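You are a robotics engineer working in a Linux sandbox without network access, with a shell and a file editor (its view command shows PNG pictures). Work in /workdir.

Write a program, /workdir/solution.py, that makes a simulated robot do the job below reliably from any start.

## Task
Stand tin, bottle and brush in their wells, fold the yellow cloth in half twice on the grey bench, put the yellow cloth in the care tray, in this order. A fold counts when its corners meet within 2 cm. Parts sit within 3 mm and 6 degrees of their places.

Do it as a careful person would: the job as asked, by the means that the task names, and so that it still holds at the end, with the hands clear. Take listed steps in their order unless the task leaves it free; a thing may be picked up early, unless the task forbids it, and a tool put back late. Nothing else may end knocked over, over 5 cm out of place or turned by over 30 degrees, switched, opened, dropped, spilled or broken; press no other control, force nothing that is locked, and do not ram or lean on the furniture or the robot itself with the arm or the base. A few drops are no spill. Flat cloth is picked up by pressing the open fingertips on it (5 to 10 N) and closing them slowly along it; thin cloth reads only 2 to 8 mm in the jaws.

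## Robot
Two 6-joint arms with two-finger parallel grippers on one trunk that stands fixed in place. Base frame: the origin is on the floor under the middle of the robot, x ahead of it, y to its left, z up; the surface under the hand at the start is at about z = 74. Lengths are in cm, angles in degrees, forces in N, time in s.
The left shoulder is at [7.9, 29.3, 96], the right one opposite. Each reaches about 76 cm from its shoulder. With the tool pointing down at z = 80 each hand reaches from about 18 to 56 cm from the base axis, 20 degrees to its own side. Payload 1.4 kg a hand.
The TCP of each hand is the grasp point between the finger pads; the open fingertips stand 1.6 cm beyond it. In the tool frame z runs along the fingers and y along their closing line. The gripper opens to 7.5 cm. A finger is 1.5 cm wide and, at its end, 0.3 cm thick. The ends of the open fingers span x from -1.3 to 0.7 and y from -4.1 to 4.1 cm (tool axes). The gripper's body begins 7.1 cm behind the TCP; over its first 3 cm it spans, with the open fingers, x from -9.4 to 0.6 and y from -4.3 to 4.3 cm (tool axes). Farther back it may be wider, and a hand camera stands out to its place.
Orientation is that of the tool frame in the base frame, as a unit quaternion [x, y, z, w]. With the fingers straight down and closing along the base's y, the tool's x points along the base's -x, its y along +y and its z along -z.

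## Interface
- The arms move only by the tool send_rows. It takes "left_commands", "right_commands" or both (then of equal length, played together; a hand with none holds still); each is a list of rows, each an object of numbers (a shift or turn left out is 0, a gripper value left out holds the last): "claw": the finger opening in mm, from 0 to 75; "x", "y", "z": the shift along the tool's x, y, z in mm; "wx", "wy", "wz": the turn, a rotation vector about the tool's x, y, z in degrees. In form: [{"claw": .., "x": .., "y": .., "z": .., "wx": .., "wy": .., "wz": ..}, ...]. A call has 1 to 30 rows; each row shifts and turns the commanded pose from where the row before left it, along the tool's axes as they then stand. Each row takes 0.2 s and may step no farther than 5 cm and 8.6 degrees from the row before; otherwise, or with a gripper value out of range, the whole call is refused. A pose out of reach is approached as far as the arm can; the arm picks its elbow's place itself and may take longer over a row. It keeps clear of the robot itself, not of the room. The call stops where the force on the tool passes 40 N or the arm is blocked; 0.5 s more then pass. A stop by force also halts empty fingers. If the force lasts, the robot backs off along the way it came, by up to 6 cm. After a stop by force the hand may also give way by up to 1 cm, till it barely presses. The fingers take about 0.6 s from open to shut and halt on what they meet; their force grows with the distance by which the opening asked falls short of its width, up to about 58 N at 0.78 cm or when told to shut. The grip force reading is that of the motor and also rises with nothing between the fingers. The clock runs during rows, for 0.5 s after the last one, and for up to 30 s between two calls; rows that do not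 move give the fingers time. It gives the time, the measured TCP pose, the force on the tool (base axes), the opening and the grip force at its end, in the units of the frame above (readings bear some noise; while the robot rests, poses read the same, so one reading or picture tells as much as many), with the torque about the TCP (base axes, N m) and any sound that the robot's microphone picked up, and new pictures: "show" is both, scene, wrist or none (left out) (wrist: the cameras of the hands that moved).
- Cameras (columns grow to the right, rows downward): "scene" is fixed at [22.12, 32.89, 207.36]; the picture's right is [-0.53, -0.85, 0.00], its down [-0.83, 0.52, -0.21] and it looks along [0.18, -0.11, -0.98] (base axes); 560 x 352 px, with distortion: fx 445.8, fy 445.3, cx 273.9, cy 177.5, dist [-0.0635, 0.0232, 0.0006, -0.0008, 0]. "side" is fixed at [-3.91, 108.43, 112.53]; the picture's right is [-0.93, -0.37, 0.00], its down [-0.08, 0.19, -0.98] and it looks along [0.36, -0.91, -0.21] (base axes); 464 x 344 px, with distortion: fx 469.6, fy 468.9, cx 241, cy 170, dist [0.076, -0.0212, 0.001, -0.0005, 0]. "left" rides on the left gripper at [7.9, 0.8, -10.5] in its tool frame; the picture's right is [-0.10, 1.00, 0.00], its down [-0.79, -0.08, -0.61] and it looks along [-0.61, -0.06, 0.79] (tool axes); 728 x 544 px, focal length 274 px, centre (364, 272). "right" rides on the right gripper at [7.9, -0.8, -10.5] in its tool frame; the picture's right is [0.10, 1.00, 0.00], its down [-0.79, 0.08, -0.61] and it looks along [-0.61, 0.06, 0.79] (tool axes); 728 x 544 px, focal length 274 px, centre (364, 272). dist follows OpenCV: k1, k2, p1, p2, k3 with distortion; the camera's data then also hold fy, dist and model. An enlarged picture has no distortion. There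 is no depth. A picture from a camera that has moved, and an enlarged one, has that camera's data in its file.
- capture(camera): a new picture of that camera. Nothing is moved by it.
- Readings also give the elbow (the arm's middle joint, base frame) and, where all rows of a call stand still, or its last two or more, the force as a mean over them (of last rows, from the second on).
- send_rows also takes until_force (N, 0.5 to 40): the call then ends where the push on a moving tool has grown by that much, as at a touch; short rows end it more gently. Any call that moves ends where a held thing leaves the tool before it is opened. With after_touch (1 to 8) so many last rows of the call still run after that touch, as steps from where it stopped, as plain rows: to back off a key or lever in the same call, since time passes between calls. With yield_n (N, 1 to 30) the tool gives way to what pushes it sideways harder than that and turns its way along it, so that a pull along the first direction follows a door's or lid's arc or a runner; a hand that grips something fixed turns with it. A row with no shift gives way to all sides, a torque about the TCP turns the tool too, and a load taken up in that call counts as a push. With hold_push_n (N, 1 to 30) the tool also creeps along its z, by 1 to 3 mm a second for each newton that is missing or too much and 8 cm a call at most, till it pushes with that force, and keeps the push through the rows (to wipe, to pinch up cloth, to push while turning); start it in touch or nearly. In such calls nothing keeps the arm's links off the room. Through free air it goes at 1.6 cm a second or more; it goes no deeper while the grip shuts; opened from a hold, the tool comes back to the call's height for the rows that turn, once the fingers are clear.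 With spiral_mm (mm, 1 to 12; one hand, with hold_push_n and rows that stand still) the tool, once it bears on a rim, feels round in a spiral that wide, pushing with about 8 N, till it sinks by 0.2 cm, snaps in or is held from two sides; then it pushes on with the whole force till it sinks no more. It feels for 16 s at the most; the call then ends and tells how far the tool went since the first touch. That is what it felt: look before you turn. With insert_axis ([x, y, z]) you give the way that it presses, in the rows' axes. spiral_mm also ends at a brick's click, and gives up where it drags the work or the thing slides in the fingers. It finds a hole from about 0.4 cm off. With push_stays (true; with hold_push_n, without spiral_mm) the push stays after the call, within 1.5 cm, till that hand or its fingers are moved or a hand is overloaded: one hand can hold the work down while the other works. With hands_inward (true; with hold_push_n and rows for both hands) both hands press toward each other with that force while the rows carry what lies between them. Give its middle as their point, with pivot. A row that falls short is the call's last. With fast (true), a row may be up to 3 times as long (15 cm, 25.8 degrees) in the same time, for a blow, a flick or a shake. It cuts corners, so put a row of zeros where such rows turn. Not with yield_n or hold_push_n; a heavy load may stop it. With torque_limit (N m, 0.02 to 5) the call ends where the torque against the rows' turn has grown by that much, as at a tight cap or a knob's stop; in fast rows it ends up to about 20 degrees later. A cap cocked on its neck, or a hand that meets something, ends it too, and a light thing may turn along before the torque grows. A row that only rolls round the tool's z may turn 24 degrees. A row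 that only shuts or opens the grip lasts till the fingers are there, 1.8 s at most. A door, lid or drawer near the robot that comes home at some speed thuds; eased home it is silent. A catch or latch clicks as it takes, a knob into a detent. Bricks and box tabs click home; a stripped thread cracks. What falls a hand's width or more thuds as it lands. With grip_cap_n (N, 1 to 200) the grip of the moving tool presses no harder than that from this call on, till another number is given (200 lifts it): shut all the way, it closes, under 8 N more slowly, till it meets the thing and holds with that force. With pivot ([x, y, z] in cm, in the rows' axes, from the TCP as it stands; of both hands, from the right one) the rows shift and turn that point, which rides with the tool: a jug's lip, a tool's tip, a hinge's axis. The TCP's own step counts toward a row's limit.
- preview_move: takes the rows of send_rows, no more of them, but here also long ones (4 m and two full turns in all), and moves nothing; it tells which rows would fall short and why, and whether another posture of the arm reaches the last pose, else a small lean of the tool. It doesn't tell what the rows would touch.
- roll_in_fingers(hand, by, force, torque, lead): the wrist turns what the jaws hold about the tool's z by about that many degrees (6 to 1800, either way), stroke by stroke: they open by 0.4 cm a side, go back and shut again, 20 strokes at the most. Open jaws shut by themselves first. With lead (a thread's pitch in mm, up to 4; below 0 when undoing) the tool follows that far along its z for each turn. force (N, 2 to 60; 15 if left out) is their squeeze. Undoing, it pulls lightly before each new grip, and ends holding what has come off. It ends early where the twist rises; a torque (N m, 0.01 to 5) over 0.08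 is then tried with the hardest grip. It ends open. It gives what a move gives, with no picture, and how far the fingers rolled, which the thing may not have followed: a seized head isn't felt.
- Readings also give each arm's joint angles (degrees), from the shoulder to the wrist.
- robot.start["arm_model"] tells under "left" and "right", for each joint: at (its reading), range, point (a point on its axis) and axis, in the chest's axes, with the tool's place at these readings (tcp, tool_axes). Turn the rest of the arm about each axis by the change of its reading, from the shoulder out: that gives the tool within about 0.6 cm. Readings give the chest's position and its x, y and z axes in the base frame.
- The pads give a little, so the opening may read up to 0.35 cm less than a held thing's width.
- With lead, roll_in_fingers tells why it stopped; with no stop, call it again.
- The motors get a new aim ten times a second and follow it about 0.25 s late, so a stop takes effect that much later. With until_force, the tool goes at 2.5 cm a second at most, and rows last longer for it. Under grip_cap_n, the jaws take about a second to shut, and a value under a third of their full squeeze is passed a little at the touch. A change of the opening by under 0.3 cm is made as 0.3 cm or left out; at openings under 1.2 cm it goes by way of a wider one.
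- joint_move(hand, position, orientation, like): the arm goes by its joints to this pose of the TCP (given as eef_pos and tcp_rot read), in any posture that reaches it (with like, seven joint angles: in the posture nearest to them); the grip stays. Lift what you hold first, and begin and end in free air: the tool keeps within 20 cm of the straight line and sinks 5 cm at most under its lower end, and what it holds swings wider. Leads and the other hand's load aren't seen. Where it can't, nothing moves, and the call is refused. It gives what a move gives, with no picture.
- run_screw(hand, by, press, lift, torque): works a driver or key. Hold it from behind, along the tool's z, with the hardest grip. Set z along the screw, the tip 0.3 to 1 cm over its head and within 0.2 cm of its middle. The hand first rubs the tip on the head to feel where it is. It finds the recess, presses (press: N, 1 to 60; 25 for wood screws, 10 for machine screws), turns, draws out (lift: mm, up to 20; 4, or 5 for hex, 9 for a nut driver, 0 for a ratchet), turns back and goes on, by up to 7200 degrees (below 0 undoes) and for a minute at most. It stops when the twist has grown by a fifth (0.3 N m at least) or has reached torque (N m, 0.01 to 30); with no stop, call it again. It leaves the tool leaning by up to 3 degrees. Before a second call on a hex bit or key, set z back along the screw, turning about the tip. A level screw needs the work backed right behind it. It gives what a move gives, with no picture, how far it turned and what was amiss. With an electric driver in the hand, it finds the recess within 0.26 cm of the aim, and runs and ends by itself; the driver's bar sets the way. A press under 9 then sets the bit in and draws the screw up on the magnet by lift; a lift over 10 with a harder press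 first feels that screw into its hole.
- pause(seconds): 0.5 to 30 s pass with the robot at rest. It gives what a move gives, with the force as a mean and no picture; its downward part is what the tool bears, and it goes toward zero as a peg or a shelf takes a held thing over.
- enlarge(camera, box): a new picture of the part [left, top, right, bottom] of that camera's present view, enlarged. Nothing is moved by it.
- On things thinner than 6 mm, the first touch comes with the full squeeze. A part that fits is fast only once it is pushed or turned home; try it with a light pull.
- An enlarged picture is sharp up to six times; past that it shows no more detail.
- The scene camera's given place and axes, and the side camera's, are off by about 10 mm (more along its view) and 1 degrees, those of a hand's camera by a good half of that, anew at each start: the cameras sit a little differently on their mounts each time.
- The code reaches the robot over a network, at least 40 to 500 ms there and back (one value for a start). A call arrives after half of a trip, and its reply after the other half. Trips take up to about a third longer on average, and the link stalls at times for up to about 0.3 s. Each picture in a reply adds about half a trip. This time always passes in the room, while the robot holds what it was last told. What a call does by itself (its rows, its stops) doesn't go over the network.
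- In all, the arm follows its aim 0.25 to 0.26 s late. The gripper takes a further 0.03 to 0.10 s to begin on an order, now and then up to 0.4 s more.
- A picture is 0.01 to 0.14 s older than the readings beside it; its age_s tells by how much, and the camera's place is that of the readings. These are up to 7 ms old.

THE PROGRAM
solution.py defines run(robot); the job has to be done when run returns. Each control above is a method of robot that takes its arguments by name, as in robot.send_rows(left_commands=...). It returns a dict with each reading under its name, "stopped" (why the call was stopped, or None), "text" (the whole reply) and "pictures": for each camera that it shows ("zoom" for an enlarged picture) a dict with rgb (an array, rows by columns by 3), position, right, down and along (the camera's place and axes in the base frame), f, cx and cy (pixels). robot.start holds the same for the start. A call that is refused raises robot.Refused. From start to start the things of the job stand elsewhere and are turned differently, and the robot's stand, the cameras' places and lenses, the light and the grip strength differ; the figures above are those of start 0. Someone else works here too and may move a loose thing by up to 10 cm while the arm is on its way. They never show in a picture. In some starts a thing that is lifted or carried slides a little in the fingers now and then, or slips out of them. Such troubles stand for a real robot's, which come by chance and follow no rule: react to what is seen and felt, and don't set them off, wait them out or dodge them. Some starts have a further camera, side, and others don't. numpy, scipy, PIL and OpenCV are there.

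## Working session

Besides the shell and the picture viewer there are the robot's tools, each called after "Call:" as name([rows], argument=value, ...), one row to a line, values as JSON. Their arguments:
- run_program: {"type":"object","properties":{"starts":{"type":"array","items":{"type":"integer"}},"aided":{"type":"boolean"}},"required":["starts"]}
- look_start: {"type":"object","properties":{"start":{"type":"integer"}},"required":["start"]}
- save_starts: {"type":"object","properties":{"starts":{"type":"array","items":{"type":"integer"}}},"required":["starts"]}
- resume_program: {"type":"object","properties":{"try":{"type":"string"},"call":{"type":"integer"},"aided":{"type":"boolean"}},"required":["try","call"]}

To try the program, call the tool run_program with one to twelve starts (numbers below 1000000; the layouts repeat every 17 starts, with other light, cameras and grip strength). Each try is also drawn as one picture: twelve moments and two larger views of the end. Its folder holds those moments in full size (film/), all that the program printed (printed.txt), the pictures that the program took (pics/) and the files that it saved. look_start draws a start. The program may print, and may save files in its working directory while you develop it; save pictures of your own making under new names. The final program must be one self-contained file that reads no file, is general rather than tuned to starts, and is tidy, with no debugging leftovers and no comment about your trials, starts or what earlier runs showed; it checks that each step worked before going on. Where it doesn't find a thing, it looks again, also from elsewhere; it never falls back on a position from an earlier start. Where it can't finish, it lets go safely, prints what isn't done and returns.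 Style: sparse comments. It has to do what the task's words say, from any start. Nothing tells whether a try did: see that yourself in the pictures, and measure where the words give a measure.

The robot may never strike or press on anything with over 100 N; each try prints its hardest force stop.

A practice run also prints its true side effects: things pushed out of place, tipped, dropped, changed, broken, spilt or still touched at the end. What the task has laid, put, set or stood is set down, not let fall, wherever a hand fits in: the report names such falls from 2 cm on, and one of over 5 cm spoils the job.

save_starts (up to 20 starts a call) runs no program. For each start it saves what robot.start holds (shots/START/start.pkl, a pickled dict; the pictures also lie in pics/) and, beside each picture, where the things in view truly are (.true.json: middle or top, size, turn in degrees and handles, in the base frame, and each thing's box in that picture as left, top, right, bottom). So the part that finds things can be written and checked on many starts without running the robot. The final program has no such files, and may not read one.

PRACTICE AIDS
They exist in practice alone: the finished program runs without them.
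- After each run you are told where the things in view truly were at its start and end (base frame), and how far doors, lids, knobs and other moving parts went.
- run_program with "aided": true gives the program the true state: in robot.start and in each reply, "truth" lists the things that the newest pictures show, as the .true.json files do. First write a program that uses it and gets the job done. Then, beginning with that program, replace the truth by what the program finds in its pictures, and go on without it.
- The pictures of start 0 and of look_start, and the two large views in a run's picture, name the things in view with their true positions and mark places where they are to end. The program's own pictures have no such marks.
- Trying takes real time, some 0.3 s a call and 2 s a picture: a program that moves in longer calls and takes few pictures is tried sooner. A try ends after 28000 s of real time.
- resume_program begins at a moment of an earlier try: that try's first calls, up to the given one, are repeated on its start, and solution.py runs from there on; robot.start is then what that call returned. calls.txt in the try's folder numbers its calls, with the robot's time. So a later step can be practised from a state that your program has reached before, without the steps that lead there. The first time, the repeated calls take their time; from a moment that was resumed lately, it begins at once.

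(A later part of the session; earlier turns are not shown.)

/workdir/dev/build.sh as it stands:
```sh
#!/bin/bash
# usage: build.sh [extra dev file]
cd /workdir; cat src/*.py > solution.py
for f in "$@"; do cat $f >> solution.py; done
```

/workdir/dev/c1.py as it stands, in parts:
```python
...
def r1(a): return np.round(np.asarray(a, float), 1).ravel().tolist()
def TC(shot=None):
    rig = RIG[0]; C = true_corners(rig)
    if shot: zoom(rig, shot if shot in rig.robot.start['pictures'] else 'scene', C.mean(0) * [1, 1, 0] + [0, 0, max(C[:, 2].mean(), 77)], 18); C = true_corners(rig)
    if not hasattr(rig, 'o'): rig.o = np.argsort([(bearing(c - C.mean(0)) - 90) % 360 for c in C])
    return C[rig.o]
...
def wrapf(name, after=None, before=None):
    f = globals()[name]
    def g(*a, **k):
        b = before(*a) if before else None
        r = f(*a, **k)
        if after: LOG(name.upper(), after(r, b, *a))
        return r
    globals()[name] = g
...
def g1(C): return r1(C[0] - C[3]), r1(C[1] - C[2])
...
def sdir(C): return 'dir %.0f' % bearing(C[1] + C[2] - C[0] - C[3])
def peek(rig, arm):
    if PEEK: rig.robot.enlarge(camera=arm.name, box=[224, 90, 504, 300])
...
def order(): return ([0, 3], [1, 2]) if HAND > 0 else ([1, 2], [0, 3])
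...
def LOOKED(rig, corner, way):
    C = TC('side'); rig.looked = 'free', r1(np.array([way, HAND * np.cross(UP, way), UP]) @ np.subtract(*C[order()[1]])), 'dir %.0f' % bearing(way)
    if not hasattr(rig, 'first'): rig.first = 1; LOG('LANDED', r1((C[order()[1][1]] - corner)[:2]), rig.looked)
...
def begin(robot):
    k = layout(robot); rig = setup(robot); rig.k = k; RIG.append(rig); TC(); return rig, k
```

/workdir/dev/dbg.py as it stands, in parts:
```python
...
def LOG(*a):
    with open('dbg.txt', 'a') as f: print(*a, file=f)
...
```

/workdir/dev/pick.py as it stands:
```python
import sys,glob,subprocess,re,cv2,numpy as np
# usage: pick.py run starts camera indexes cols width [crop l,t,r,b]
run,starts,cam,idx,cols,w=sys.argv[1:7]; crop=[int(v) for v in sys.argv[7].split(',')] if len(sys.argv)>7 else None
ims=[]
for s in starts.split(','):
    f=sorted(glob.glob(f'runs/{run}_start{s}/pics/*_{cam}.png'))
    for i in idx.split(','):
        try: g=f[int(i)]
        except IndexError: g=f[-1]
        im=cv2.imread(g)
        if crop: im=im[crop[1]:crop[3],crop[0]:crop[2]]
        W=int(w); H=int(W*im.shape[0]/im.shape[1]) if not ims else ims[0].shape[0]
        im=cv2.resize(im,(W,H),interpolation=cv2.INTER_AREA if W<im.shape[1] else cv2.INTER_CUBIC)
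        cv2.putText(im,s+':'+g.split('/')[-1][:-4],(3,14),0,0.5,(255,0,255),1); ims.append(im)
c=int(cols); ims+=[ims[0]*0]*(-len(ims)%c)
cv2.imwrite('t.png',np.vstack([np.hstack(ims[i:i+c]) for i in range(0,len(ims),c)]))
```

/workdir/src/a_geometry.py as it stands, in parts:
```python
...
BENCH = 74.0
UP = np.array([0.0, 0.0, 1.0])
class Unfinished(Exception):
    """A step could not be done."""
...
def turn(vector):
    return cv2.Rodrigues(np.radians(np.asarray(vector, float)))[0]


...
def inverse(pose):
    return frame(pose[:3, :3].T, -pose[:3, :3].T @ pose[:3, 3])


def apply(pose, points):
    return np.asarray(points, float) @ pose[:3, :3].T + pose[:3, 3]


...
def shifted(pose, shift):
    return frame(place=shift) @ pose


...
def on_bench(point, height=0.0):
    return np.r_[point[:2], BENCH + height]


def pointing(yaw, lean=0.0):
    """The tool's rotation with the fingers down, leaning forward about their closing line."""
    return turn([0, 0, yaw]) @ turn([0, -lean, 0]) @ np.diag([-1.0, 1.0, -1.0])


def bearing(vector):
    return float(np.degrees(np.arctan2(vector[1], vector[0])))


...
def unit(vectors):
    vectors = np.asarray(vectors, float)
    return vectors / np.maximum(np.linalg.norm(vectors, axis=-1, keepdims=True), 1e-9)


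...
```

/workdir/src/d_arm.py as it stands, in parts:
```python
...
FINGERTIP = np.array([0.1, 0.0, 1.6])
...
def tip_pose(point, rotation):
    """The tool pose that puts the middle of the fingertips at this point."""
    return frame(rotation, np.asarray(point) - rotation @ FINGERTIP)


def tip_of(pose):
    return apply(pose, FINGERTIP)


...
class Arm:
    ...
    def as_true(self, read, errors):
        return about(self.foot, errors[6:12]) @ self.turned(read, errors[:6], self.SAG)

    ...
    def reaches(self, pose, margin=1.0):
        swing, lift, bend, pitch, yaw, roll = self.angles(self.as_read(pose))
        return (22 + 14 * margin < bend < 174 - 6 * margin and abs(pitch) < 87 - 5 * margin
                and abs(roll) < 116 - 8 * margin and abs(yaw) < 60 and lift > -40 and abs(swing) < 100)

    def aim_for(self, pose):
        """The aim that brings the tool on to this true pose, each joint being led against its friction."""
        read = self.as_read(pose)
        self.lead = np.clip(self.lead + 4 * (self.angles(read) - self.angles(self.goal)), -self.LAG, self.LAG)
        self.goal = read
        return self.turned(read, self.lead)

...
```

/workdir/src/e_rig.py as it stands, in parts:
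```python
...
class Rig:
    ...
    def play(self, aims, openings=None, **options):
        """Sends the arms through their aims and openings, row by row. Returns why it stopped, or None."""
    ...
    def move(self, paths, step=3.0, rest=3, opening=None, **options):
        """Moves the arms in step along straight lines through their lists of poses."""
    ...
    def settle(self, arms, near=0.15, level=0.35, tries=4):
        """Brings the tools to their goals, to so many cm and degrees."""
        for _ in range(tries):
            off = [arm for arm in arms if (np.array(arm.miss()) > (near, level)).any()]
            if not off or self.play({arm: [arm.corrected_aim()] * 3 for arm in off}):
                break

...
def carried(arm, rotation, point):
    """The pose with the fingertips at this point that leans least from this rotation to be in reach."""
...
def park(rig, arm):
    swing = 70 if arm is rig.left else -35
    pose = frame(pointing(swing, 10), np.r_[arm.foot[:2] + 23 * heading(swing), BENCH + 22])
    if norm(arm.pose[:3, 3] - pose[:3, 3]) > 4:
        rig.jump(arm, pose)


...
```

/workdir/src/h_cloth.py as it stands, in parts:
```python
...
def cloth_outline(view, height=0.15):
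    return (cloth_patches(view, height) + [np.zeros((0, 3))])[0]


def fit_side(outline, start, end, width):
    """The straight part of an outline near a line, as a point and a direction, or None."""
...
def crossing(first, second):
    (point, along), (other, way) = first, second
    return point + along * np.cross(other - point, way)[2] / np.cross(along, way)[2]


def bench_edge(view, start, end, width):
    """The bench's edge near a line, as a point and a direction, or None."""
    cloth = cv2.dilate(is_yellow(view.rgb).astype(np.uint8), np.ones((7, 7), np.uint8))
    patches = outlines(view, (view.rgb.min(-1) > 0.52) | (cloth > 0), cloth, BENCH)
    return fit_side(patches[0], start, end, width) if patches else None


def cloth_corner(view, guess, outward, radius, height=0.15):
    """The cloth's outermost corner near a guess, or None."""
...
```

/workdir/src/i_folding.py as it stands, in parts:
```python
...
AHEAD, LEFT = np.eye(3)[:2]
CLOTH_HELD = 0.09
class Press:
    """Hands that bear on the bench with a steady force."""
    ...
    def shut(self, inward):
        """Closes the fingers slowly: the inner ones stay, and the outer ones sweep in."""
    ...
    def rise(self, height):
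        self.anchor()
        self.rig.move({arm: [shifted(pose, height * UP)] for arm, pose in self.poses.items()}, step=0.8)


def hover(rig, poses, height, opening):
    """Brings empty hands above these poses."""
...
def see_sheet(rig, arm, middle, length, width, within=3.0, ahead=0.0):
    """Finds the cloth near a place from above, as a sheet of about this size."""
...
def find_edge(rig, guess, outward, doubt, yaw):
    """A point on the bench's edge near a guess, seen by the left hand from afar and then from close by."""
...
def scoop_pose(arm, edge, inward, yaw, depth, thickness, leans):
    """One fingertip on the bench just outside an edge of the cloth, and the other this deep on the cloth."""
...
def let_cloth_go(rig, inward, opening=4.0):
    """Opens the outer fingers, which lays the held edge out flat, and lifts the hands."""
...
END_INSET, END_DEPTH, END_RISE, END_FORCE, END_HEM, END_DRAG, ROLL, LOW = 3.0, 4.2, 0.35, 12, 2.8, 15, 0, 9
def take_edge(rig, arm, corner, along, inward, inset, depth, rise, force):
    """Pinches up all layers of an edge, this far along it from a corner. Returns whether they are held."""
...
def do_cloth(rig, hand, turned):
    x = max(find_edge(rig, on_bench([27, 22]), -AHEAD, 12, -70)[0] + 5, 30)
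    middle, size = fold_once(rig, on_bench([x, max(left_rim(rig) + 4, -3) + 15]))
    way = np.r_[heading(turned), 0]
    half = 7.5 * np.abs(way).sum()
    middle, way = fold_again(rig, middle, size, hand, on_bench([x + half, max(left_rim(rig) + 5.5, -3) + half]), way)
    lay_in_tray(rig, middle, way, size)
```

```bash
cd /workdir; cp -r src bak/src_g; cat > dev/y4.py <<'E'
MODE, OVERHANG, FLAP, SLANT = 'loop', 2.6, 1.6, 45
def slanted(point, way, slant, lean=0.0):
    return tip_pose(point, turn(slant * np.cross(way, UP)) @ pointing(bearing(way) + 90, lean))

def take_top(rig, arm, corner, along, inward, inset):
    for look in (True, False):
        pose = scoop_pose(arm, corner + inset * along + 1.7 * inward, inward, bearing(along), 6.7, 0.0, range(0, 41, 5))
        pose = shifted(pose, 0.3 * UP)
        if look:
            hover(rig, {arm: pose}, 4, 7.4)
            rig.settle([arm], 0.2, 0.7, 2)
            seen = cloth_corner(rig.look(arm), corner, -unit(inward + along), 3, 0.3)
            corner = corner if seen is None else seen
    press = Press(rig, {arm: pose}, 10)
    press.shut({arm: inward})
    press.rise(3)
    C = TC(); LOG('TAKE_EDGE top', arm.opening, r1((C[order()[0]] - tip_of(arm.pose)) @ np.array([inward, along, UP]).T))
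    return arm.opening > CLOTH_HELD

def pull_to_edge(rig, strip, edge):
    arm = rig.left
    if not take_edge(rig, arm, strip.corners[0], strip.far, strip.right, 6.5, END_DEPTH, END_RISE, END_FORCE):
        raise Unfinished('no grip')
    point = on_bench(tip_of(arm.pose)); point[1] = edge[1] + OVERHANG - 3.3
    rig.move({arm: [carried(arm, pointing(0), point + 3 * UP - 3 * LEFT)]}, step=1.5)
    side = bench_edge(rig.look(arm), edge - 16 * AHEAD, edge + 10 * AHEAD, 3)
    edge = side[0] if side else edge
    point[1] = edge[1] + OVERHANG - 3.3
    rig.move({arm: [carried(arm, pointing(0), point + 1.8 * UP)]}, step=1.0)
    let_cloth_go(rig, {arm: -LEFT}, 4.5)
    strip = see_sheet(rig, arm, point - 12 * LEFT, strip.length, strip.width, 4.0)
    C = TC(); ye = rig.tray[1, 3] + 73.5
    LOG('PULLED over', r1(C[[0, 3], 1] - ye), 'z', r1(C[[0, 3], 2] - BENCH), 'seen', r1(strip.corners[0, 1] - edge[1]), 'edge', r1(edge[1] - ye), sdir(C), g1(C))
    return strip, edge

def take_end(rig, strip, edge):
    arm, way = rig.left, strip.right
    root = crossing((edge, AHEAD), (strip.corners[0] + END_INSET * strip.far, way))
    overhang = (root - strip.corners[0]) @ way

    def under(out, height, opening=7.2):
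        upward = way * np.cos(np.radians(slant)) + UP * np.sin(np.radians(slant))
        return slanted(root - out * way + height * UP + opening / 2 * upward, way, slant, lean)

    for slant, lean in [(slant, lean) for slant in range(SLANT, 24, -5) for lean in range(0, 26, 5)]:
        if all(arm.reaches(under(*stop), 0.5) for stop in ((overhang + 1, 2.5), (overhang + 1, -2), (1, 0.5, 0))):
            break
    else:
        raise Unfinished("the bench's edge is out of reach")
    rig.move({arm: [under(overhang - 2, 9), under(overhang + 1, 2.5)]}, opening=7.2)
    rig.settle([arm], 0.2, 0.7, 2)
    corner = cloth_corner(rig.look(arm), strip.corners[0], -unit(way + strip.far), 3, 0.4)
    if corner is not None:
        root = root + (corner - strip.corners[0]) @ strip.far * strip.far
    deep, out = min(1.8, 7.2 * np.sin(np.radians(slant)) - 1.5), max(overhang - FLAP - 0.4, 0.5)
    rig.move({arm: [under(overhang + 1, -deep), under(out + 0.5, -deep)]}, step=1.2, rest=1)
    rig.move({arm: [under(out + 0.5, -0.3), under(out, 0.5)]}, step=0.6)
    openings = list(np.arange(6.6, 1.2, -0.6)) + [0] * 4
    rig.play({arm: [arm.aim_for(under(out, 0.5, max(opening, 0.3))) for opening in openings]}, {arm: openings})
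    C = TC(); peek(rig, arm); LOG('TAKE_END slant', slant, 'lean', lean, 'w', arm.opening, 'tool', r1(apply(inverse(arm.pose), C[[0, 3]]) - FINGERTIP))
    if not CLOTH_HELD < arm.opening < 0.6: raise Unfinished('no sandwich')

def let_end_go(rig, arm, way):
    pose = arm.as_true(arm.goal, arm.errors)
    upward = pose[:3, 1] * np.sign(pose[:3, 1] @ way)
    openings = [1.3, 2, 2.7, 3.4, 4.1, 4.5, 4.5]
    rig.play({arm: [arm.aim_for(shifted(pose, opening / 2 * upward)) for opening in openings]}, {arm: openings})
    rig.move({arm: [shifted(pose, 2.25 * upward - out * way + height * UP) for out, height in ((4.5, 0.5), (6, 7))]}, step=0.6)

def lay_in_four(rig, strip, edge, corner):
    arm, way = rig.left, -LEFT
    depth, hem, slant, low = {'loop': (4.2, 2.8, 0, 2.1), 'top': (8.4, 6.9, 0, 2.1), 'sand': (FLAP, FLAP, 40, 1.2)}[MODE]
    drop = strip.length - depth + 0.5

    def follow(point, way, path, **options):
        poses = [slanted(point + out * way + height * UP, way, slant) for out, height, slant in path]
        rig.move({arm: [carried(arm, pose[:3, :3], tip_of(pose)) for pose in poses]}, **options)

    def held(corner, way):
        return corner + END_INSET * np.cross(UP, way) + hem * way

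    drag = turn([0, 0, -np.degrees((strip.width / 2 - END_INSET) / 22)]) @ way
    end = held(corner, way) + (drop - 4) * way
    brink = crossing((end, unit(drag + way)), (edge, AHEAD))
    follow(on_bench(tip_of(arm.pose)), way, [(0, 7, 0)], step=1.2, rest=0)
    follow(brink, way, [(-3, drop - 6, 0), (-4, drop + 3, 0), (-10, drop + 3, 0), (-10, 12, 0)], step=2.0, rest=2)
    C = TC('side'); LOG('HUNG', r1(C[1] - C[2]))
    follow(brink, way, [(0, 8, 0), (12, LOW, 0), (26, LOW, 0)], step=1.5, rest=0)
    follow(end, way, [(0, LOW, 0)], step=1.5, rest=2)
    LOOKED(rig, corner, way)
    for stop, radius in (((15, 11.5, 0), 10), ((8, 9.5, slant / 3), 5), ((4, 6.3, slant * 0.75), 3)):
        follow(held(corner, way), way, [stop], step=1.2)
        view, along = rig.look(arm), np.cross(UP, way)
        seen = cloth_corner(view, corner, -unit(way + along), radius, 0.3)
        if seen is not None:
            corner = seen
            side = fit_side(cloth_outline(view, 0.3), corner + 0.5 * along, corner + 14 * along, 2.5)
            way = np.cross(side[1], UP) if side and radius > 3 else way
    if seen is None:
        raise Unfinished("the strip's free end was not seen")
    follow(held(corner, way), way, [(2.2, low + 2.4, slant), (0.5, low + 0.8, slant), (0, low, slant)], step=1.0)
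    rig.settle([arm], 0.15, 1.0, 2)
    if MODE == 'sand': let_end_go(rig, arm, way)
    else: let_cloth_go(rig, {arm: way}, 4.5 if MODE == 'loop' else 7.4)
    return corner + strip.width / 2 * (way + np.cross(UP, way)), way
wrapf('lay_in_four', _four)

def fold_again(rig, middle, size, hand, place, way):
    park(rig, rig.right)
    edge = find_edge(rig, on_bench([middle[0], 52]), LEFT, 14, 0)
    strip = see_sheet(rig, rig.left, middle, size, size / 2, 4.0)
    if MODE == 'loop': ok = take_edge(rig, rig.left, strip.corners[0], strip.far, strip.right, END_INSET, END_DEPTH, END_RISE, END_FORCE)
    elif MODE == 'top': ok = take_top(rig, rig.left, strip.corners[0], strip.far, strip.right, END_INSET)
    else:
        seen, edge = pull_to_edge(rig, strip, edge); take_end(rig, seen, edge); ok = True
    if not ok: raise Unfinished('not held')
    return lay_in_four(rig, strip, edge, place - size / 4 * (way + np.cross(UP, way)))

@guarded
def run(robot):
    global END_INSET, MODE, LOW
    rig, k = begin(robot)
    MODE = ('loop', 'top', 'sand')[k % 3]; END_INSET = (3.5, 5)[k // 3 % 2]; LOW = 7; LOG('V', MODE, END_INSET)
    do_cloth(rig, 1, -90)
E
dev/build.sh dev/dbg.py dev/c1.py dev/y4.py; python3 -c "import solution"; cat dev/sum.sh; grep -n "send_rows" runs/042_start0/dbg.txt | tail -32 | cut -c1-150 | awk 'NR%2==0'; python3 dev/pick.py 042 0 zoom -5,-3,-2,-1 4 450
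```

```text
#!/bin/bash
# sum.sh run pattern [starts]
r=$1; p=$2; shift; shift
ss="$@"; [ -z "$ss" ] && ss=$(ls -d runs/${r}_start* | sed 's/.*start//' | sort -n)
for s in $ss; do echo "== $s"; grep -E "$p" runs/${r}_start$s/dbg.txt | sed -e "s/  */ /g; s/'//g" | cut -c1-170; done
192:  #161 send_rows t=217.1 real=8.2 {'left_commands': 10} l p=[37.69, 20.13, 77.61] F=[0.0, -0.9, 1.1] T=[-0.03, 0.06, -0.02] w=0.43 g=58 
194:  #163 send_rows t=219.4 real=3.3 {'left_commands': 3} l p=[37.56, 20.11, 77.59] F=[-0.2, 0.4, -0.4] T=[0.03, -0.02, -0.02] w=0.43 g=58 
196:  #165 send_rows t=224.5 real=2.9 {'left_commands': 10} l p=[37.81, 23.7, 83.23] F=[-0.6, -0.5, -2.5] T=[0.04, 0.0, 0.03] w=4.30 g=0 
203:  #171 send_rows t=230.1 real=0.9 {'right_commands': 2} r p=[26.73, 9.83, 89.93] F=[-1.6, -3.3, -0.7] T=[0.03, 0.02, -0.02] w=3.77 g=0 
207:  #175 send_rows t=233.7 real=0.9 {'right_commands': 2} r p=[41.38, 7.34, 87.87] F=[4.9, 3.5, 0.5] T=[-0.03, -0.01, -0.06] w=0.00 g=44 
209:  #177 send_rows t=236.8 real=1.0 {'right_commands': 3} r p=[41.74, 7.89, 79.44] F=[-1.2, -0.5, 1.9] T=[-0.06, 0.01, -0.02] w=4.10 g=0 
213:  #180 send_rows t=239.5 real=1.7 {'right_commands': 4} r p=[41.24, 8.17, 77.68] F=[0.4, 0.8, 0.2] T=[-0.01, -0.03, -0.06] w=4.10 g=0 
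215:  #182 send_rows t=241.8 real=1.4 {'right_commands': 3} r p=[40.72, 7.86, 77.25] F=[-0.9, 0.2, 0.0] T=[-0.01, -0.01, -0.01] w=4.10 g=0 
217:  #184 send_rows t=244.5 real=2.4 {'right_commands': 3} r p=[40.6, 7.73, 76.3] F=[-1.1, -0.3, 4.6] T=[-0.13, -0.06, 0.01] w=4.10 g=0 
219:  #186 send_rows t=246.8 real=2.8 {'right_commands': 3} r p=[40.57, 7.67, 76.32] F=[0.9, 0.6, 6.5] T=[-0.15, -0.06, -0.02] w=4.10 g=0 
221:  #188 send_rows t=249.6 real=3.7 {'right_commands': 5} r p=[40.63, 7.83, 76.13] F=[-5.9, -6.7, 7.2] T=[-0.05, -0.06, 0.0] w=2.30 g=0 
223:  #190 send_rows t=252.4 real=5.4 {'right_commands': 4, 'grip_cap_n': 200} r p=[41.83, 9.73, 73.84] F=[-0.3, -0.8, 4.1] T=[0.1, -0.01, 0.01] w=0.3
227:  #193 send_rows t=255.1 real=5.0 {'right_commands': 4} r p=[41.43, 8.35, 79.98] F=[2.7, 3.0, 0.6] T=[0.0, -0.03, -0.06] w=0.36 g=58 
229:  #195 send_rows t=262.5 real=3.9 {'right_commands': 3} r p=[46.83, -13.4, 78.28] F=[-6.1, 3.0, 6.3] T=[0.14, -0.13, -0.03] w=0.34 g=58 
231:  #197 send_rows t=265.7 real=4.6 {'right_commands': 4} r p=[47.21, -12.93, 78.9] F=[-3.0, 2.5, 9.8] T=[-0.02, -0.14, 0.01] w=3.98 g=0 
234:  #200 send_rows t=271.2 real=0.9 {'right_commands': 2} r p=[26.55, -43.62, 95.09] F=[-0.2, -0.5, -1.6] T=[0.0, -0.07, -0.05] w=4.03 g=0 
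```

View /workdir/runs/042_start0/film.png

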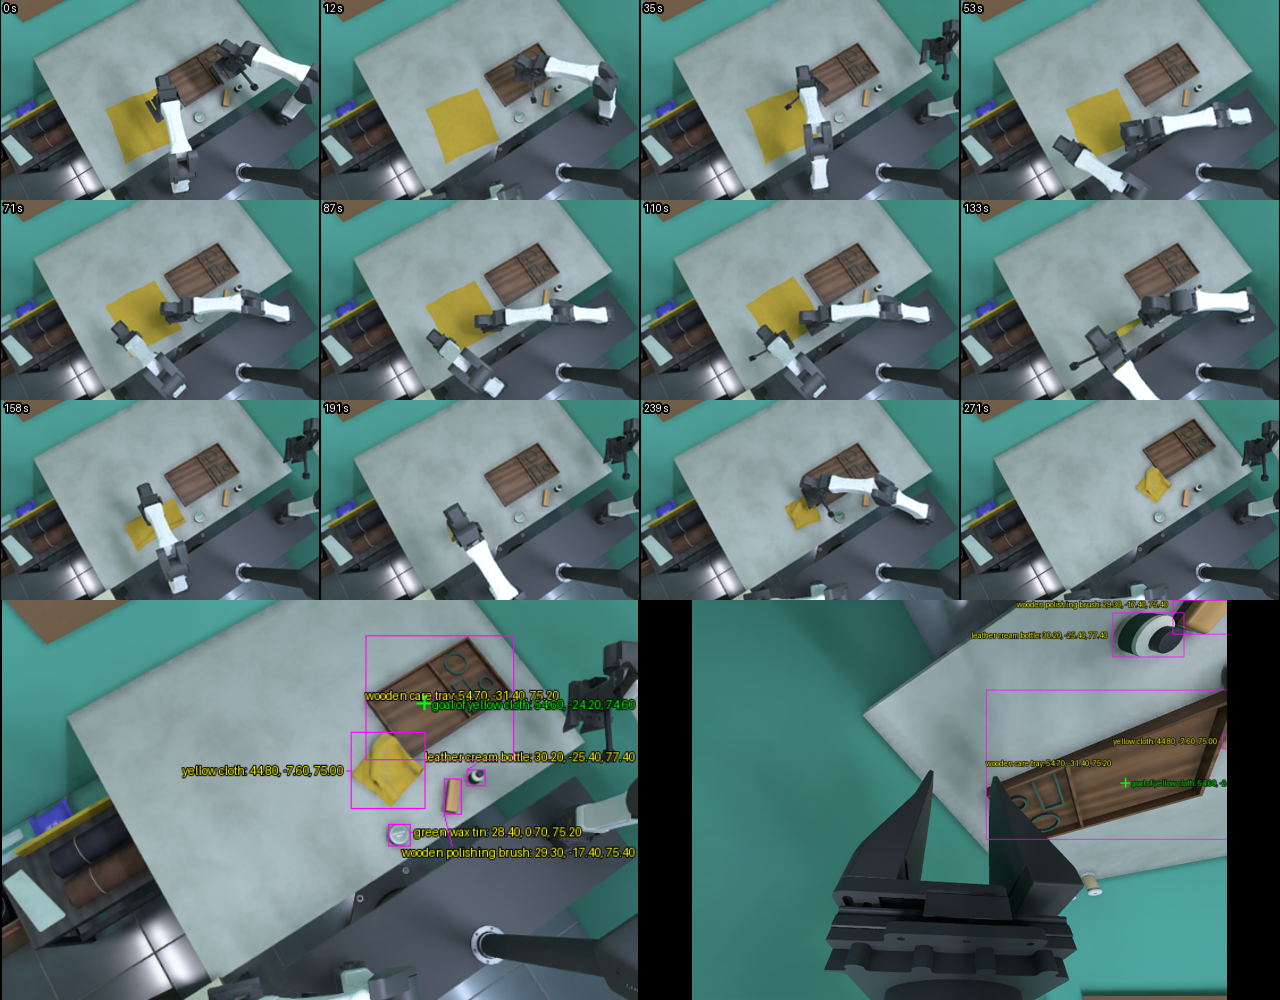

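```bash
cd /workdir; sed -n 220,232p runs/042_start0/dbg.txt | cut -c1-330
```

```text
  #187 send_rows t=248.0 real=2.2 {'right_commands': 3} r p=[40.53, 7.64, 76.3] F=[1.4, 1.5, 8.0] T=[-0.2, -0.11, 0.0] w=4.10 g=0 
  #188 send_rows t=249.6 real=3.7 {'right_commands': 5} r p=[40.63, 7.83, 76.13] F=[-5.9, -6.7, 7.2] T=[-0.05, -0.06, 0.0] w=2.30 g=0 
  #189 send_rows t=250.9 real=3.8 {'right_commands': 3} r p=[40.52, 8.39, 73.43] F=[1.6, 0.1, -0.1] T=[-0.01, 0.02, 0.03] w=1.25 g=0 
  #190 send_rows t=252.4 real=5.4 {'right_commands': 4, 'grip_cap_n': 200} r p=[41.83, 9.73, 73.84] F=[-0.3, -0.8, 4.1] T=[0.1, -0.01, 0.01] w=0.36 g=58 
  #191 send_rows t=253.6 real=4.8 {'right_commands': 7} r p=[42.03, 9.72, 76.52] F=[0.6, 0.3, 2.2] T=[0.11, -0.09, -0.05] w=0.38 g=58 
  #192 enlarge t=253.6 real=1.1 {'camera': 'right', 'box': [224, 90, 504, 300]} 
TAKE_EDGE (True, 0.38, ('hT', [1.4, 0.7, 0.5], 'hB', [1.1, 2.4, 0.5], 'fT', [6.3, 2.0, 0.0], 'max 6.6'))
  #193 send_rows t=255.1 real=5.0 {'right_commands': 4} r p=[41.43, 8.35, 79.98] F=[2.7, 3.0, 0.6] T=[0.0, -0.03, -0.06] w=0.36 g=58 
  #194 send_rows t=261.3 real=26.0 {'right_commands': 28} r p=[46.72, -13.38, 78.31] F=[1.6, 3.7, 7.9] T=[0.01, -0.07, -0.03] w=0.34 g=58 
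  #195 send_rows t=262.5 real=3.9 {'right_commands': 3} r p=[46.83, -13.4, 78.28] F=[-6.1, 3.0, 6.3] T=[0.14, -0.13, -0.03] w=0.34 g=58 
  #196 send_rows t=263.8 real=4.1 {'right_commands': 3} r p=[46.8, -13.4, 78.29] F=[-4.5, 1.9, 6.3] T=[0.09, -0.07, 0.02] w=0.34 g=58 
  #197 send_rows t=265.7 real=4.6 {'right_commands': 4} r p=[47.21, -12.93, 78.9] F=[-3.0, 2.5, 9.8] T=[-0.02, -0.14, 0.01] w=3.98 g=0 
  #198 send_rows t=268.9 real=3.7 {'right_commands': 13} r p=[46.38, -14.62, 87.9] F=[-0.2, -0.1, -1.3] T=[-0.08, -0.03, 0.0] w=4.03 g=0 
```

Call:
run_program(starts=[0,1,2,3,4,5,6,7,8,9,10,11], aided=true)

```text
start 0: the program ran to its end; ended at 283 s after 213 calls; force stops 0; side effects: none; picture: runs/043_start0/film.png
truly, at the start (base frame, cm): green wax tin middle [28.4, 0.7, 75.2], turned -108.0 degrees; wooden polishing brush middle [29.3, -17.4, 75.4], turned 47.0 degrees; leather cream bottle middle [30.2, -25.4, 77.4], turned -87.0 degrees; yellow cloth middle [41.6, 27.6, 74.1], its own corners [[28.5, 45.5, 74.1], [23.9, 15.6, 74.1], [53.9, 10.4, 74.1], [58.4, 40.3, 74.1]], 100% lying open; grey bench top [63.8, 0.3, 74.0], turned -90.0 degrees; care tray top [47.5, -7.0, 74.6], turned -90.0 degrees; wooden care tray middle [47.5, -14.2, 75.2], turned -90.0 degrees
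truly, at the end (base frame, cm): green wax tin middle [28.4, 0.7, 75.2], turned -108.0 degrees; wooden polishing brush middle [29.3, -17.4, 75.4], turned 47.0 degrees; leather cream bottle middle [30.2, -25.4, 77.4], turned -87.0 degrees; yellow cloth middle [46.0, -8.2, 75.3], its own corners [[38.6, -1.1, 75.2], [38.4, -1.6, 74.7], [38.2, -1.1, 75.0], [40.0, -1.4, 75.1]], 26% lying open; grey bench top [63.8, 0.3, 74.0], turned -90.0 degrees; care tray top [47.5, -7.0, 74.6], turned -90.0 degrees; wooden care tray middle [47.5, -14.2, 75.2], turned -90.0 degrees

start 1: the program ran to its end; ended at 282 s after 199 calls; force stops 0; side effects: none; picture: runs/043_start1/film.png
truly, at the start (base frame, cm): green wax tin middle [38.7, -9.0, 75.2], turned -86.0 degrees; wooden polishing brush middle [40.3, -30.0, 75.4], turned 2.0 degrees; leather cream bottle middle [38.3, -39.3, 77.4], turned -66.0 degrees; yellow cloth middle [53.2, 15.3, 74.1], its own corners [[37.3, 30.7, 74.1], [37.8, 0.5, 74.1], [68.2, 0.4, 74.1], [67.6, 30.7, 74.1]], 100% lying open; grey bench top [73.7, -9.7, 74.0], turned -90.0 degrees; care tray top [57.5, -17.0, 74.6], turned -90.0 degrees; wooden care tray middle [57.5, -24.2, 75.2], turned -90.0 degrees
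truly, at the end (base frame, cm): green wax tin middle [38.7, -9.0, 75.2], turned -86.0 degrees; wooden polishing brush middle [40.3, -30.0, 75.4], turned 2.0 degrees; leather cream bottle middle [38.3, -39.3, 77.4], turned -66.0 degrees; yellow cloth middle [56.0, -17.8, 75.2], its own corners [[49.0, -11.7, 76.5], [47.7, -10.9, 74.8], [48.4, -9.8, 74.9], [49.8, -16.2, 75.1]], 27% lying open; grey bench top [73.7, -9.7, 74.0], turned -90.0 degrees; care tray top [57.5, -17.0, 74.6], turned -90.0 degrees; glue brush middle [14.2, 70.6, 76.3], turned -170.0 degrees; white charger middle [27.7, 81.8, 86.6], turned -90.0 degrees; crusted glue pot middle [-8.1, 79.6, 81.3], turned 180.0 degrees; glue-caked board middle [-8.3, 79.6, 77.0], turned -179.0 degrees; wooden care tray middle [57.5, -24.2, 75.2], turned -90.0 degrees

start 2: the program ran to its end; ended at 235 s after 156 calls; force stops 0; side effects: ck cloth is still touched; picture: runs/043_start2/film.png
truly, at the start (base frame, cm): green wax tin middle [35.9, -5.9, 75.2], turned -87.0 degrees; wooden polishing brush middle [34.9, -18.1, 75.4], turned 150.0 degrees; leather cream bottle middle [33.8, -34.1, 77.4], turned -108.0 degrees; yellow cloth middle [53.1, 21.5, 74.1], its own corners [[38.0, 37.8, 74.1], [36.9, 7.5, 74.1], [67.3, 5.8, 74.1], [68.4, 36.1, 74.1]], 100% lying open; grey bench top [68.7, -4.7, 74.0], turned -90.0 degrees; care tray top [52.5, -12.0, 74.6], turned -90.0 degrees; wooden care tray middle [52.5, -19.2, 75.2], turned -90.0 degrees
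truly, at the end (base frame, cm): green wax tin middle [35.9, -5.9, 75.2], turned -87.0 degrees; wooden polishing brush middle [34.9, -18.1, 75.4], turned 150.0 degrees; leather cream bottle middle [33.8, -34.1, 77.4], turned -108.0 degrees; yellow cloth middle [39.5, 43.4, 74.1], its own corners [[31.6, 57.7, 72.0], [33.5, 28.8, 74.8], [32.6, 28.6, 74.1], [33.2, 56.6, 71.2]], 51% lying open; grey bench top [68.7, -4.7, 74.0], turned -90.0 degrees; care tray top [52.5, -12.0, 74.6], turned -90.0 degrees; glue brush middle [9.2, 75.6, 76.3], turned -170.0 degrees; white charger middle [22.7, 86.8, 86.6], turned -90.0 degrees; wooden care tray middle [52.5, -19.2, 75.2], turned -90.0 degrees
truly, parts that move: brown mailer right front ear turns from 90 (shut) to 0 (open) degrees: -0 at the start, -0 to -0 on the way, -0 at the end; brown mailer front wall turns from 90 (shut) to 0 (open) degrees: 0 at the start, 0 to 0 on the way, 0 at the end

start 3: the program ran to its end; ended at 293 s after 194 calls; force stops 0; side effects: none; picture: runs/043_start3/film.png
truly, at the start (base frame, cm): green wax tin middle [37.1, -15.5, 75.2], turned -101.0 degrees; wooden polishing brush middle [39.1, -28.6, 75.4], turned -126.0 degrees; leather cream bottle middle [42.6, -36.1, 77.4], turned -73.0 degrees; yellow cloth middle [54.0, 18.8, 74.1], its own corners [[37.0, 33.1, 74.1], [39.7, 2.9, 74.1], [70.0, 5.0, 74.1], [67.3, 35.2, 74.1]], 100% lying open; grey bench top [73.7, -9.7, 74.0], turned -90.0 degrees; care tray top [57.5, -17.0, 74.6], turned -90.0 degrees; wooden care tray middle [57.5, -24.2, 75.2], turned -90.0 degrees
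truly, at the end (base frame, cm): green wax tin middle [37.1, -15.5, 75.2], turned -101.0 degrees; wooden polishing brush middle [39.1, -28.6, 75.4], turned -126.0 degrees; leather cream bottle middle [42.6, -36.1, 77.4], turned -73.0 degrees; yellow cloth middle [57.2, -18.0, 75.1], its own corners [[49.7, -10.8, 75.0], [49.9, -10.7, 74.8], [50.8, -10.1, 74.9], [51.1, -10.8, 75.0]], 26% lying open; grey bench top [73.7, -9.7, 74.0], turned -90.0 degrees; care tray top [57.5, -17.0, 74.6], turned -90.0 degrees; glue brush middle [14.2, 70.6, 76.3], turned -170.0 degrees; white charger middle [27.7, 81.8, 86.6], turned -90.0 degrees; crusted glue pot middle [-8.1, 79.6, 81.3], turned 180.0 degrees; glue-caked board middle [-8.3, 79.6, 77.0], turned -179.0 degrees; wooden care tray middle [57.5, -24.2, 75.2], turned -90.0 degrees

start 4: the program ran to its end; ended at 295 s after 188 calls; force stops 0; side effects: none; picture: runs/043_start4/film.png
truly, at the start (base frame, cm): green wax tin middle [39.8, -11.7, 75.2], turned -80.0 degrees; wooden polishing brush middle [40.3, -25.4, 75.4], turned -136.0 degrees; leather cream bottle middle [42.4, -36.7, 77.4], turned -73.0 degrees; yellow cloth middle [53.2, 19.4, 74.1], its own corners [[37.5, 35.1, 74.1], [37.6, 4.8, 74.1], [67.9, 4.3, 74.1], [67.9, 34.5, 74.1]], 100% lying open; grey bench top [73.7, -9.7, 74.0], turned -90.0 degrees; care tray top [57.5, -17.0, 74.6], turned -90.0 degrees; wooden care tray middle [57.5, -24.2, 75.2], turned -90.0 degrees
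truly, at the end (base frame, cm): green wax tin middle [39.8, -11.7, 75.2], turned -80.0 degrees; wooden polishing brush middle [40.3, -25.4, 75.4], turned -136.0 degrees; leather cream bottle middle [42.4, -36.7, 77.4], turned -73.0 degrees; yellow cloth middle [58.0, -18.1, 75.2], its own corners [[51.5, -10.0, 74.7], [52.2, -9.4, 74.9], [53.1, -9.3, 74.9], [51.7, -15.0, 75.1]], 27% lying open; grey bench top [73.7, -9.7, 74.0], turned -90.0 degrees; care tray top [57.5, -17.0, 74.6], turned -90.0 degrees; glue brush middle [14.2, 70.6, 76.3], turned -170.0 degrees; white charger middle [27.7, 81.8, 86.6], turned -90.0 degrees; crusted glue pot middle [-8.1, 79.6, 81.3], turned 180.0 degrees; wooden care tray middle [57.5, -24.2, 75.2], turned -90.0 degrees; glue-caked board middle [-8.3, 79.6, 77.0], turned -179.0 degrees

start 5: the program ran to its end; ended at 228 s after 169 calls; force stops 0; side effects: none; picture: runs/043_start5/film.png
truly, at the start (base frame, cm): green wax tin middle [39.3, -16.3, 75.2], turned -105.0 degrees; wooden polishing brush middle [40.0, -29.9, 75.4], turned 47.0 degrees; leather cream bottle middle [40.9, -39.4, 77.4], turned -84.0 degrees; yellow cloth middle [54.2, 11.4, 74.1], its own corners [[38.5, 27.0, 74.1], [38.6, -3.2, 74.1], [69.0, -3.7, 74.1], [68.9, 26.6, 74.1]], 100% lying open; grey bench top [73.7, -9.7, 74.0], turned -90.0 degrees; care tray top [57.5, -17.0, 74.6], turned -90.0 degrees
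truly, at the end (base frame, cm): green wax tin middle [39.3, -16.3, 75.2], turned -105.0 degrees; wooden polishing brush middle [40.0, -29.9, 75.4], turned 47.0 degrees; leather cream bottle middle [40.9, -39.4, 77.4], turned -84.0 degrees; yellow cloth middle [47.9, 9.1, 75.1], its own corners [[47.8, 18.7, 74.3], [46.8, 13.7, 74.5], [52.9, 22.1, 74.1], [35.5, 5.1, 76.0]], 25% lying open; grey bench top [73.7, -9.7, 74.0], turned -90.0 degrees; care tray top [57.5, -17.0, 74.6], turned -90.0 degrees; glue brush middle [14.2, 70.6, 76.3], turned -170.0 degrees; white charger middle [27.7, 81.8, 86.6], turned -90.0 degrees; wooden care tray middle [57.5, -24.2, 75.2], turned -90.0 degrees; crusted glue pot middle [-8.1, 79.6, 81.3], turned 180.0 degrees; glue-caked board middle [-8.3, 79.6, 77.0], turned -179.0 degrees

start 6: the program ran to its end; ended at 290 s after 193 calls; force stops 0; side effects: none; picture: runs/043_start6/film.png
truly, at the start (base frame, cm): green wax tin middle [35.3, -5.2, 75.2], turned -113.0 degrees; wooden polishing brush middle [34.1, -18.5, 75.4], turned -114.0 degrees; leather cream bottle middle [36.0, -28.0, 77.4], turned -86.0 degrees; yellow cloth middle [53.0, 25.0, 74.1], its own corners [[33.6, 35.8, 74.1], [42.0, 6.7, 74.1], [71.3, 14.5, 74.1], [63.0, 43.6, 74.1]], 100% lying open; grey bench top [68.8, 0.3, 74.0], turned -90.0 degrees; care tray top [52.5, -7.0, 74.6], turned -90.0 degrees; wooden care tray middle [52.5, -14.2, 75.2], turned -90.0 degrees
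truly, at the end (base frame, cm): green wax tin middle [35.3, -5.2, 75.2], turned -113.0 degrees; wooden polishing brush middle [34.1, -18.5, 75.4], turned -114.0 degrees; leather cream bottle middle [36.0, -28.0, 77.4], turned -86.0 degrees; yellow cloth middle [51.6, -8.5, 75.1], its own corners [[43.2, -2.3, 75.4], [44.0, -1.9, 74.8], [44.6, -1.3, 74.9], [44.7, -1.8, 75.0]], 27% lying open; grey bench top [68.8, 0.3, 74.0], turned -90.0 degrees; care tray top [52.5, -7.0, 74.6], turned -90.0 degrees; wooden care tray middle [52.5, -14.2, 75.2], turned -90.0 degrees

start 7: the program ran to its end; ended at 222 s after 168 calls; force stops 0; side effects: none; picture: runs/043_start7/film.png
truly, at the start (base frame, cm): green wax tin middle [39.6, -16.5, 75.2], turned -90.0 degrees; wooden polishing brush middle [39.1, -28.1, 75.4], turned 129.0 degrees; leather cream bottle middle [39.2, -36.9, 77.4], turned -101.0 degrees; yellow cloth middle [55.9, 14.1, 74.1], its own corners [[36.8, 25.4, 74.1], [44.4, -3.9, 74.1], [74.0, 3.2, 74.1], [66.4, 32.5, 74.1]], 100% lying open; grey bench top [73.7, -9.7, 74.0], turned -90.0 degrees; care tray top [57.5, -17.0, 74.6], turned -90.0 degrees
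truly, at the end (base frame, cm): green wax tin middle [39.6, -16.5, 75.2], turned -90.0 degrees; wooden polishing brush middle [39.1, -28.1, 75.4], turned 129.0 degrees; leather cream bottle middle [39.2, -36.9, 77.4], turned -101.0 degrees; yellow cloth middle [43.1, 1.3, 74.9], its own corners [[35.9, 6.7, 74.6], [35.9, 8.2, 74.3], [36.1, 9.1, 74.4], [36.4, 3.3, 74.5]], 25% lying open; grey bench top [73.7, -9.7, 74.0], turned -90.0 degrees; care tray top [57.5, -17.0, 74.6], turned -90.0 degrees; white charger middle [27.7, 81.8, 86.6], turned -90.0 degrees; wooden care tray middle [57.5, -24.2, 75.2], turned -90.0 degrees; crusted glue pot middle [-8.1, 79.6, 81.3], turned 180.0 degrees; glue-caked board middle [-8.3, 79.6, 77.0], turned -179.0 degrees

start 8: the program ran to its end; ended at 315 s after 187 calls; force stops 0; side effects: none; picture: runs/043_start8/film.png
truly, at the start (base frame, cm): green wax tin middle [38.9, -13.2, 75.2], turned -73.0 degrees; wooden polishing brush middle [37.7, -28.7, 75.4], turned -7.0 degrees; leather cream bottle middle [41.9, -38.1, 77.4], turned -104.0 degrees; yellow cloth middle [50.4, 15.3, 74.1], its own corners [[33.3, 29.5, 74.1], [36.2, -0.6, 74.1], [66.5, 1.6, 74.1], [63.7, 31.7, 74.1]], 100% lying open; grey bench top [73.7, -9.7, 74.0], turned -90.0 degrees; care tray top [57.5, -17.0, 74.6], turned -90.0 degrees; wooden care tray middle [57.5, -24.2, 75.2], turned -90.0 degrees
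truly, at the end (base frame, cm): green wax tin middle [38.9, -13.2, 75.2], turned -73.0 degrees; wooden polishing brush middle [37.7, -28.7, 75.4], turned -7.0 degrees; leather cream bottle middle [41.9, -38.1, 77.4], turned -104.0 degrees; yellow cloth middle [57.3, -17.4, 75.1], its own corners [[50.5, -9.8, 74.9], [51.3, -9.0, 74.7], [51.6, -8.7, 74.9], [52.9, -10.5, 75.0]], 28% lying open; grey bench top [73.7, -9.7, 74.0], turned -90.0 degrees; care tray top [57.5, -17.0, 74.6], turned -90.0 degrees

start 9: the program ran to its end; ended at 306 s after 188 calls; force stops 0; side effects: none; picture: runs/043_start9/film.png
truly, at the start (base frame, cm): green wax tin middle [27.8, -16.7, 75.2], turned -108.0 degrees; wooden polishing brush middle [30.3, -30.4, 75.4], turned 147.0 degrees; leather cream bottle middle [28.3, -40.7, 77.4], turned -88.0 degrees; yellow cloth middle [46.8, 11.5, 74.1], its own corners [[34.3, 29.8, 74.1], [28.7, 0.1, 74.1], [58.5, -6.1, 74.1], [64.0, 23.6, 74.1]], 100% lying open; grey bench top [63.7, -14.7, 74.0], turned -90.0 degrees; care tray top [47.5, -22.0, 74.6], turned -90.0 degrees; wooden care tray middle [47.5, -29.2, 75.2], turned -90.0 degrees
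truly, at the end (base frame, cm): green wax tin middle [27.8, -16.7, 75.2], turned -108.0 degrees; wooden polishing brush middle [30.3, -30.4, 75.4], turned 147.0 degrees; leather cream bottle middle [28.3, -40.7, 77.4], turned -88.0 degrees; yellow cloth middle [46.8, -22.1, 75.1], its own corners [[39.0, -15.7, 74.7], [39.1, -15.4, 74.7], [39.4, -15.1, 74.9], [40.8, -15.2, 75.0]], 27% lying open; grey bench top [63.7, -14.7, 74.0], turned -90.0 degrees; care tray top [47.5, -22.0, 74.6], turned -90.0 degrees; glue brush middle [4.2, 65.6, 76.3], turned -170.0 degrees; wooden care tray middle [47.5, -29.2, 75.2], turned -90.0 degrees; crusted glue pot middle [-18.1, 74.6, 81.3], turned 180.0 degrees; glue-caked board middle [-18.3, 74.6, 77.0], turned -179.0 degrees; thread spool middle [15.4, 93.3, 79.6], turned 180.0 degrees

start 10: the program ran to its end; ended at 286 s after 189 calls; force stops 0; side effects: none; picture: runs/043_start10/film.png
truly, at the start (base frame, cm): green wax tin middle [32.2, -11.1, 75.2], turned -94.0 degrees; wooden polishing brush middle [33.9, -24.1, 75.4], turned 65.0 degrees; leather cream bottle middle [33.9, -32.2, 77.4], turned -118.0 degrees; yellow cloth middle [47.7, 21.5, 74.1], its own corners [[38.1, 41.4, 74.1], [28.2, 12.8, 74.1], [56.7, 2.4, 74.1], [66.6, 31.0, 74.1]], 100% lying open; grey bench top [68.7, -4.7, 74.0], turned -90.0 degrees; care tray top [52.5, -12.0, 74.6], turned -90.0 degrees; wooden care tray middle [52.5, -19.2, 75.2], turned -90.0 degrees
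truly, at the end (base frame, cm): green wax tin middle [32.2, -11.1, 75.2], turned -94.0 degrees; wooden polishing brush middle [33.9, -24.1, 75.4], turned 65.0 degrees; leather cream bottle middle [33.9, -32.2, 77.4], turned -118.0 degrees; yellow cloth middle [52.2, -13.5, 75.3], its own corners [[44.9, -7.1, 75.7], [44.3, -6.1, 75.2], [46.3, -4.2, 74.7], [45.7, -14.7, 75.0]], 29% lying open; grey bench top [68.7, -4.7, 74.0], turned -90.0 degrees; care tray top [52.6, -12.0, 74.6], turned -90.0 degrees; wooden care tray middle [52.5, -19.2, 75.2], turned -90.0 degrees
truly, parts that move: brown mailer front wall turns from 90 (shut) to 0 (open) degrees: 0 at the start, 0 to 0 on the way, 0 at the end

start 11: the program ran to its end; ended at 322 s after 211 calls; force stops 0; side effects: none; picture: runs/043_start11/film.png
truly, at the start (base frame, cm): green wax tin middle [40.8, -14.8, 75.2], turned -110.0 degrees; wooden polishing brush middle [39.9, -28.7, 75.4], turned -38.0 degrees; leather cream bottle middle [39.5, -38.2, 77.4], turned -64.0 degrees; yellow cloth middle [56.2, 13.7, 74.1], its own corners [[39.7, 28.5, 74.1], [41.4, -1.7, 74.1], [71.8, -0.5, 74.1], [70.0, 29.7, 74.1]], 100% lying open; grey bench top [73.7, -9.7, 74.0], turned -90.0 degrees; care tray top [57.5, -17.0, 74.6], turned -90.0 degrees; wooden care tray middle [57.5, -24.2, 75.2], turned -90.0 degrees
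truly, at the end (base frame, cm): green wax tin middle [40.8, -14.8, 75.2], turned -110.0 degrees; wooden polishing brush middle [39.9, -28.7, 75.4], turned -38.0 degrees; leather cream bottle middle [39.5, -38.2, 77.4], turned -64.0 degrees; yellow cloth middle [58.4, -18.4, 75.1], its own corners [[54.4, -11.7, 77.5], [56.8, -11.2, 74.7], [51.2, -10.3, 74.7], [52.1, -11.0, 75.0]], 27% lying open; grey bench top [73.7, -9.7, 74.0], turned -90.0 degrees; care tray top [57.5, -17.0, 74.6], turned -90.0 degrees; glue brush middle [14.2, 70.6, 76.3], turned -170.0 degrees; white charger middle [27.7, 81.8, 86.6], turned -90.0 degrees; crusted glue pot middle [-8.1, 79.6, 81.3], turned 180.0 degrees; glue-caked board middle [-8.3, 79.6, 77.0], turned -179.0 degrees; wooden care tray middle [57.5, -24.2, 75.2], turned -90.0 degrees
```

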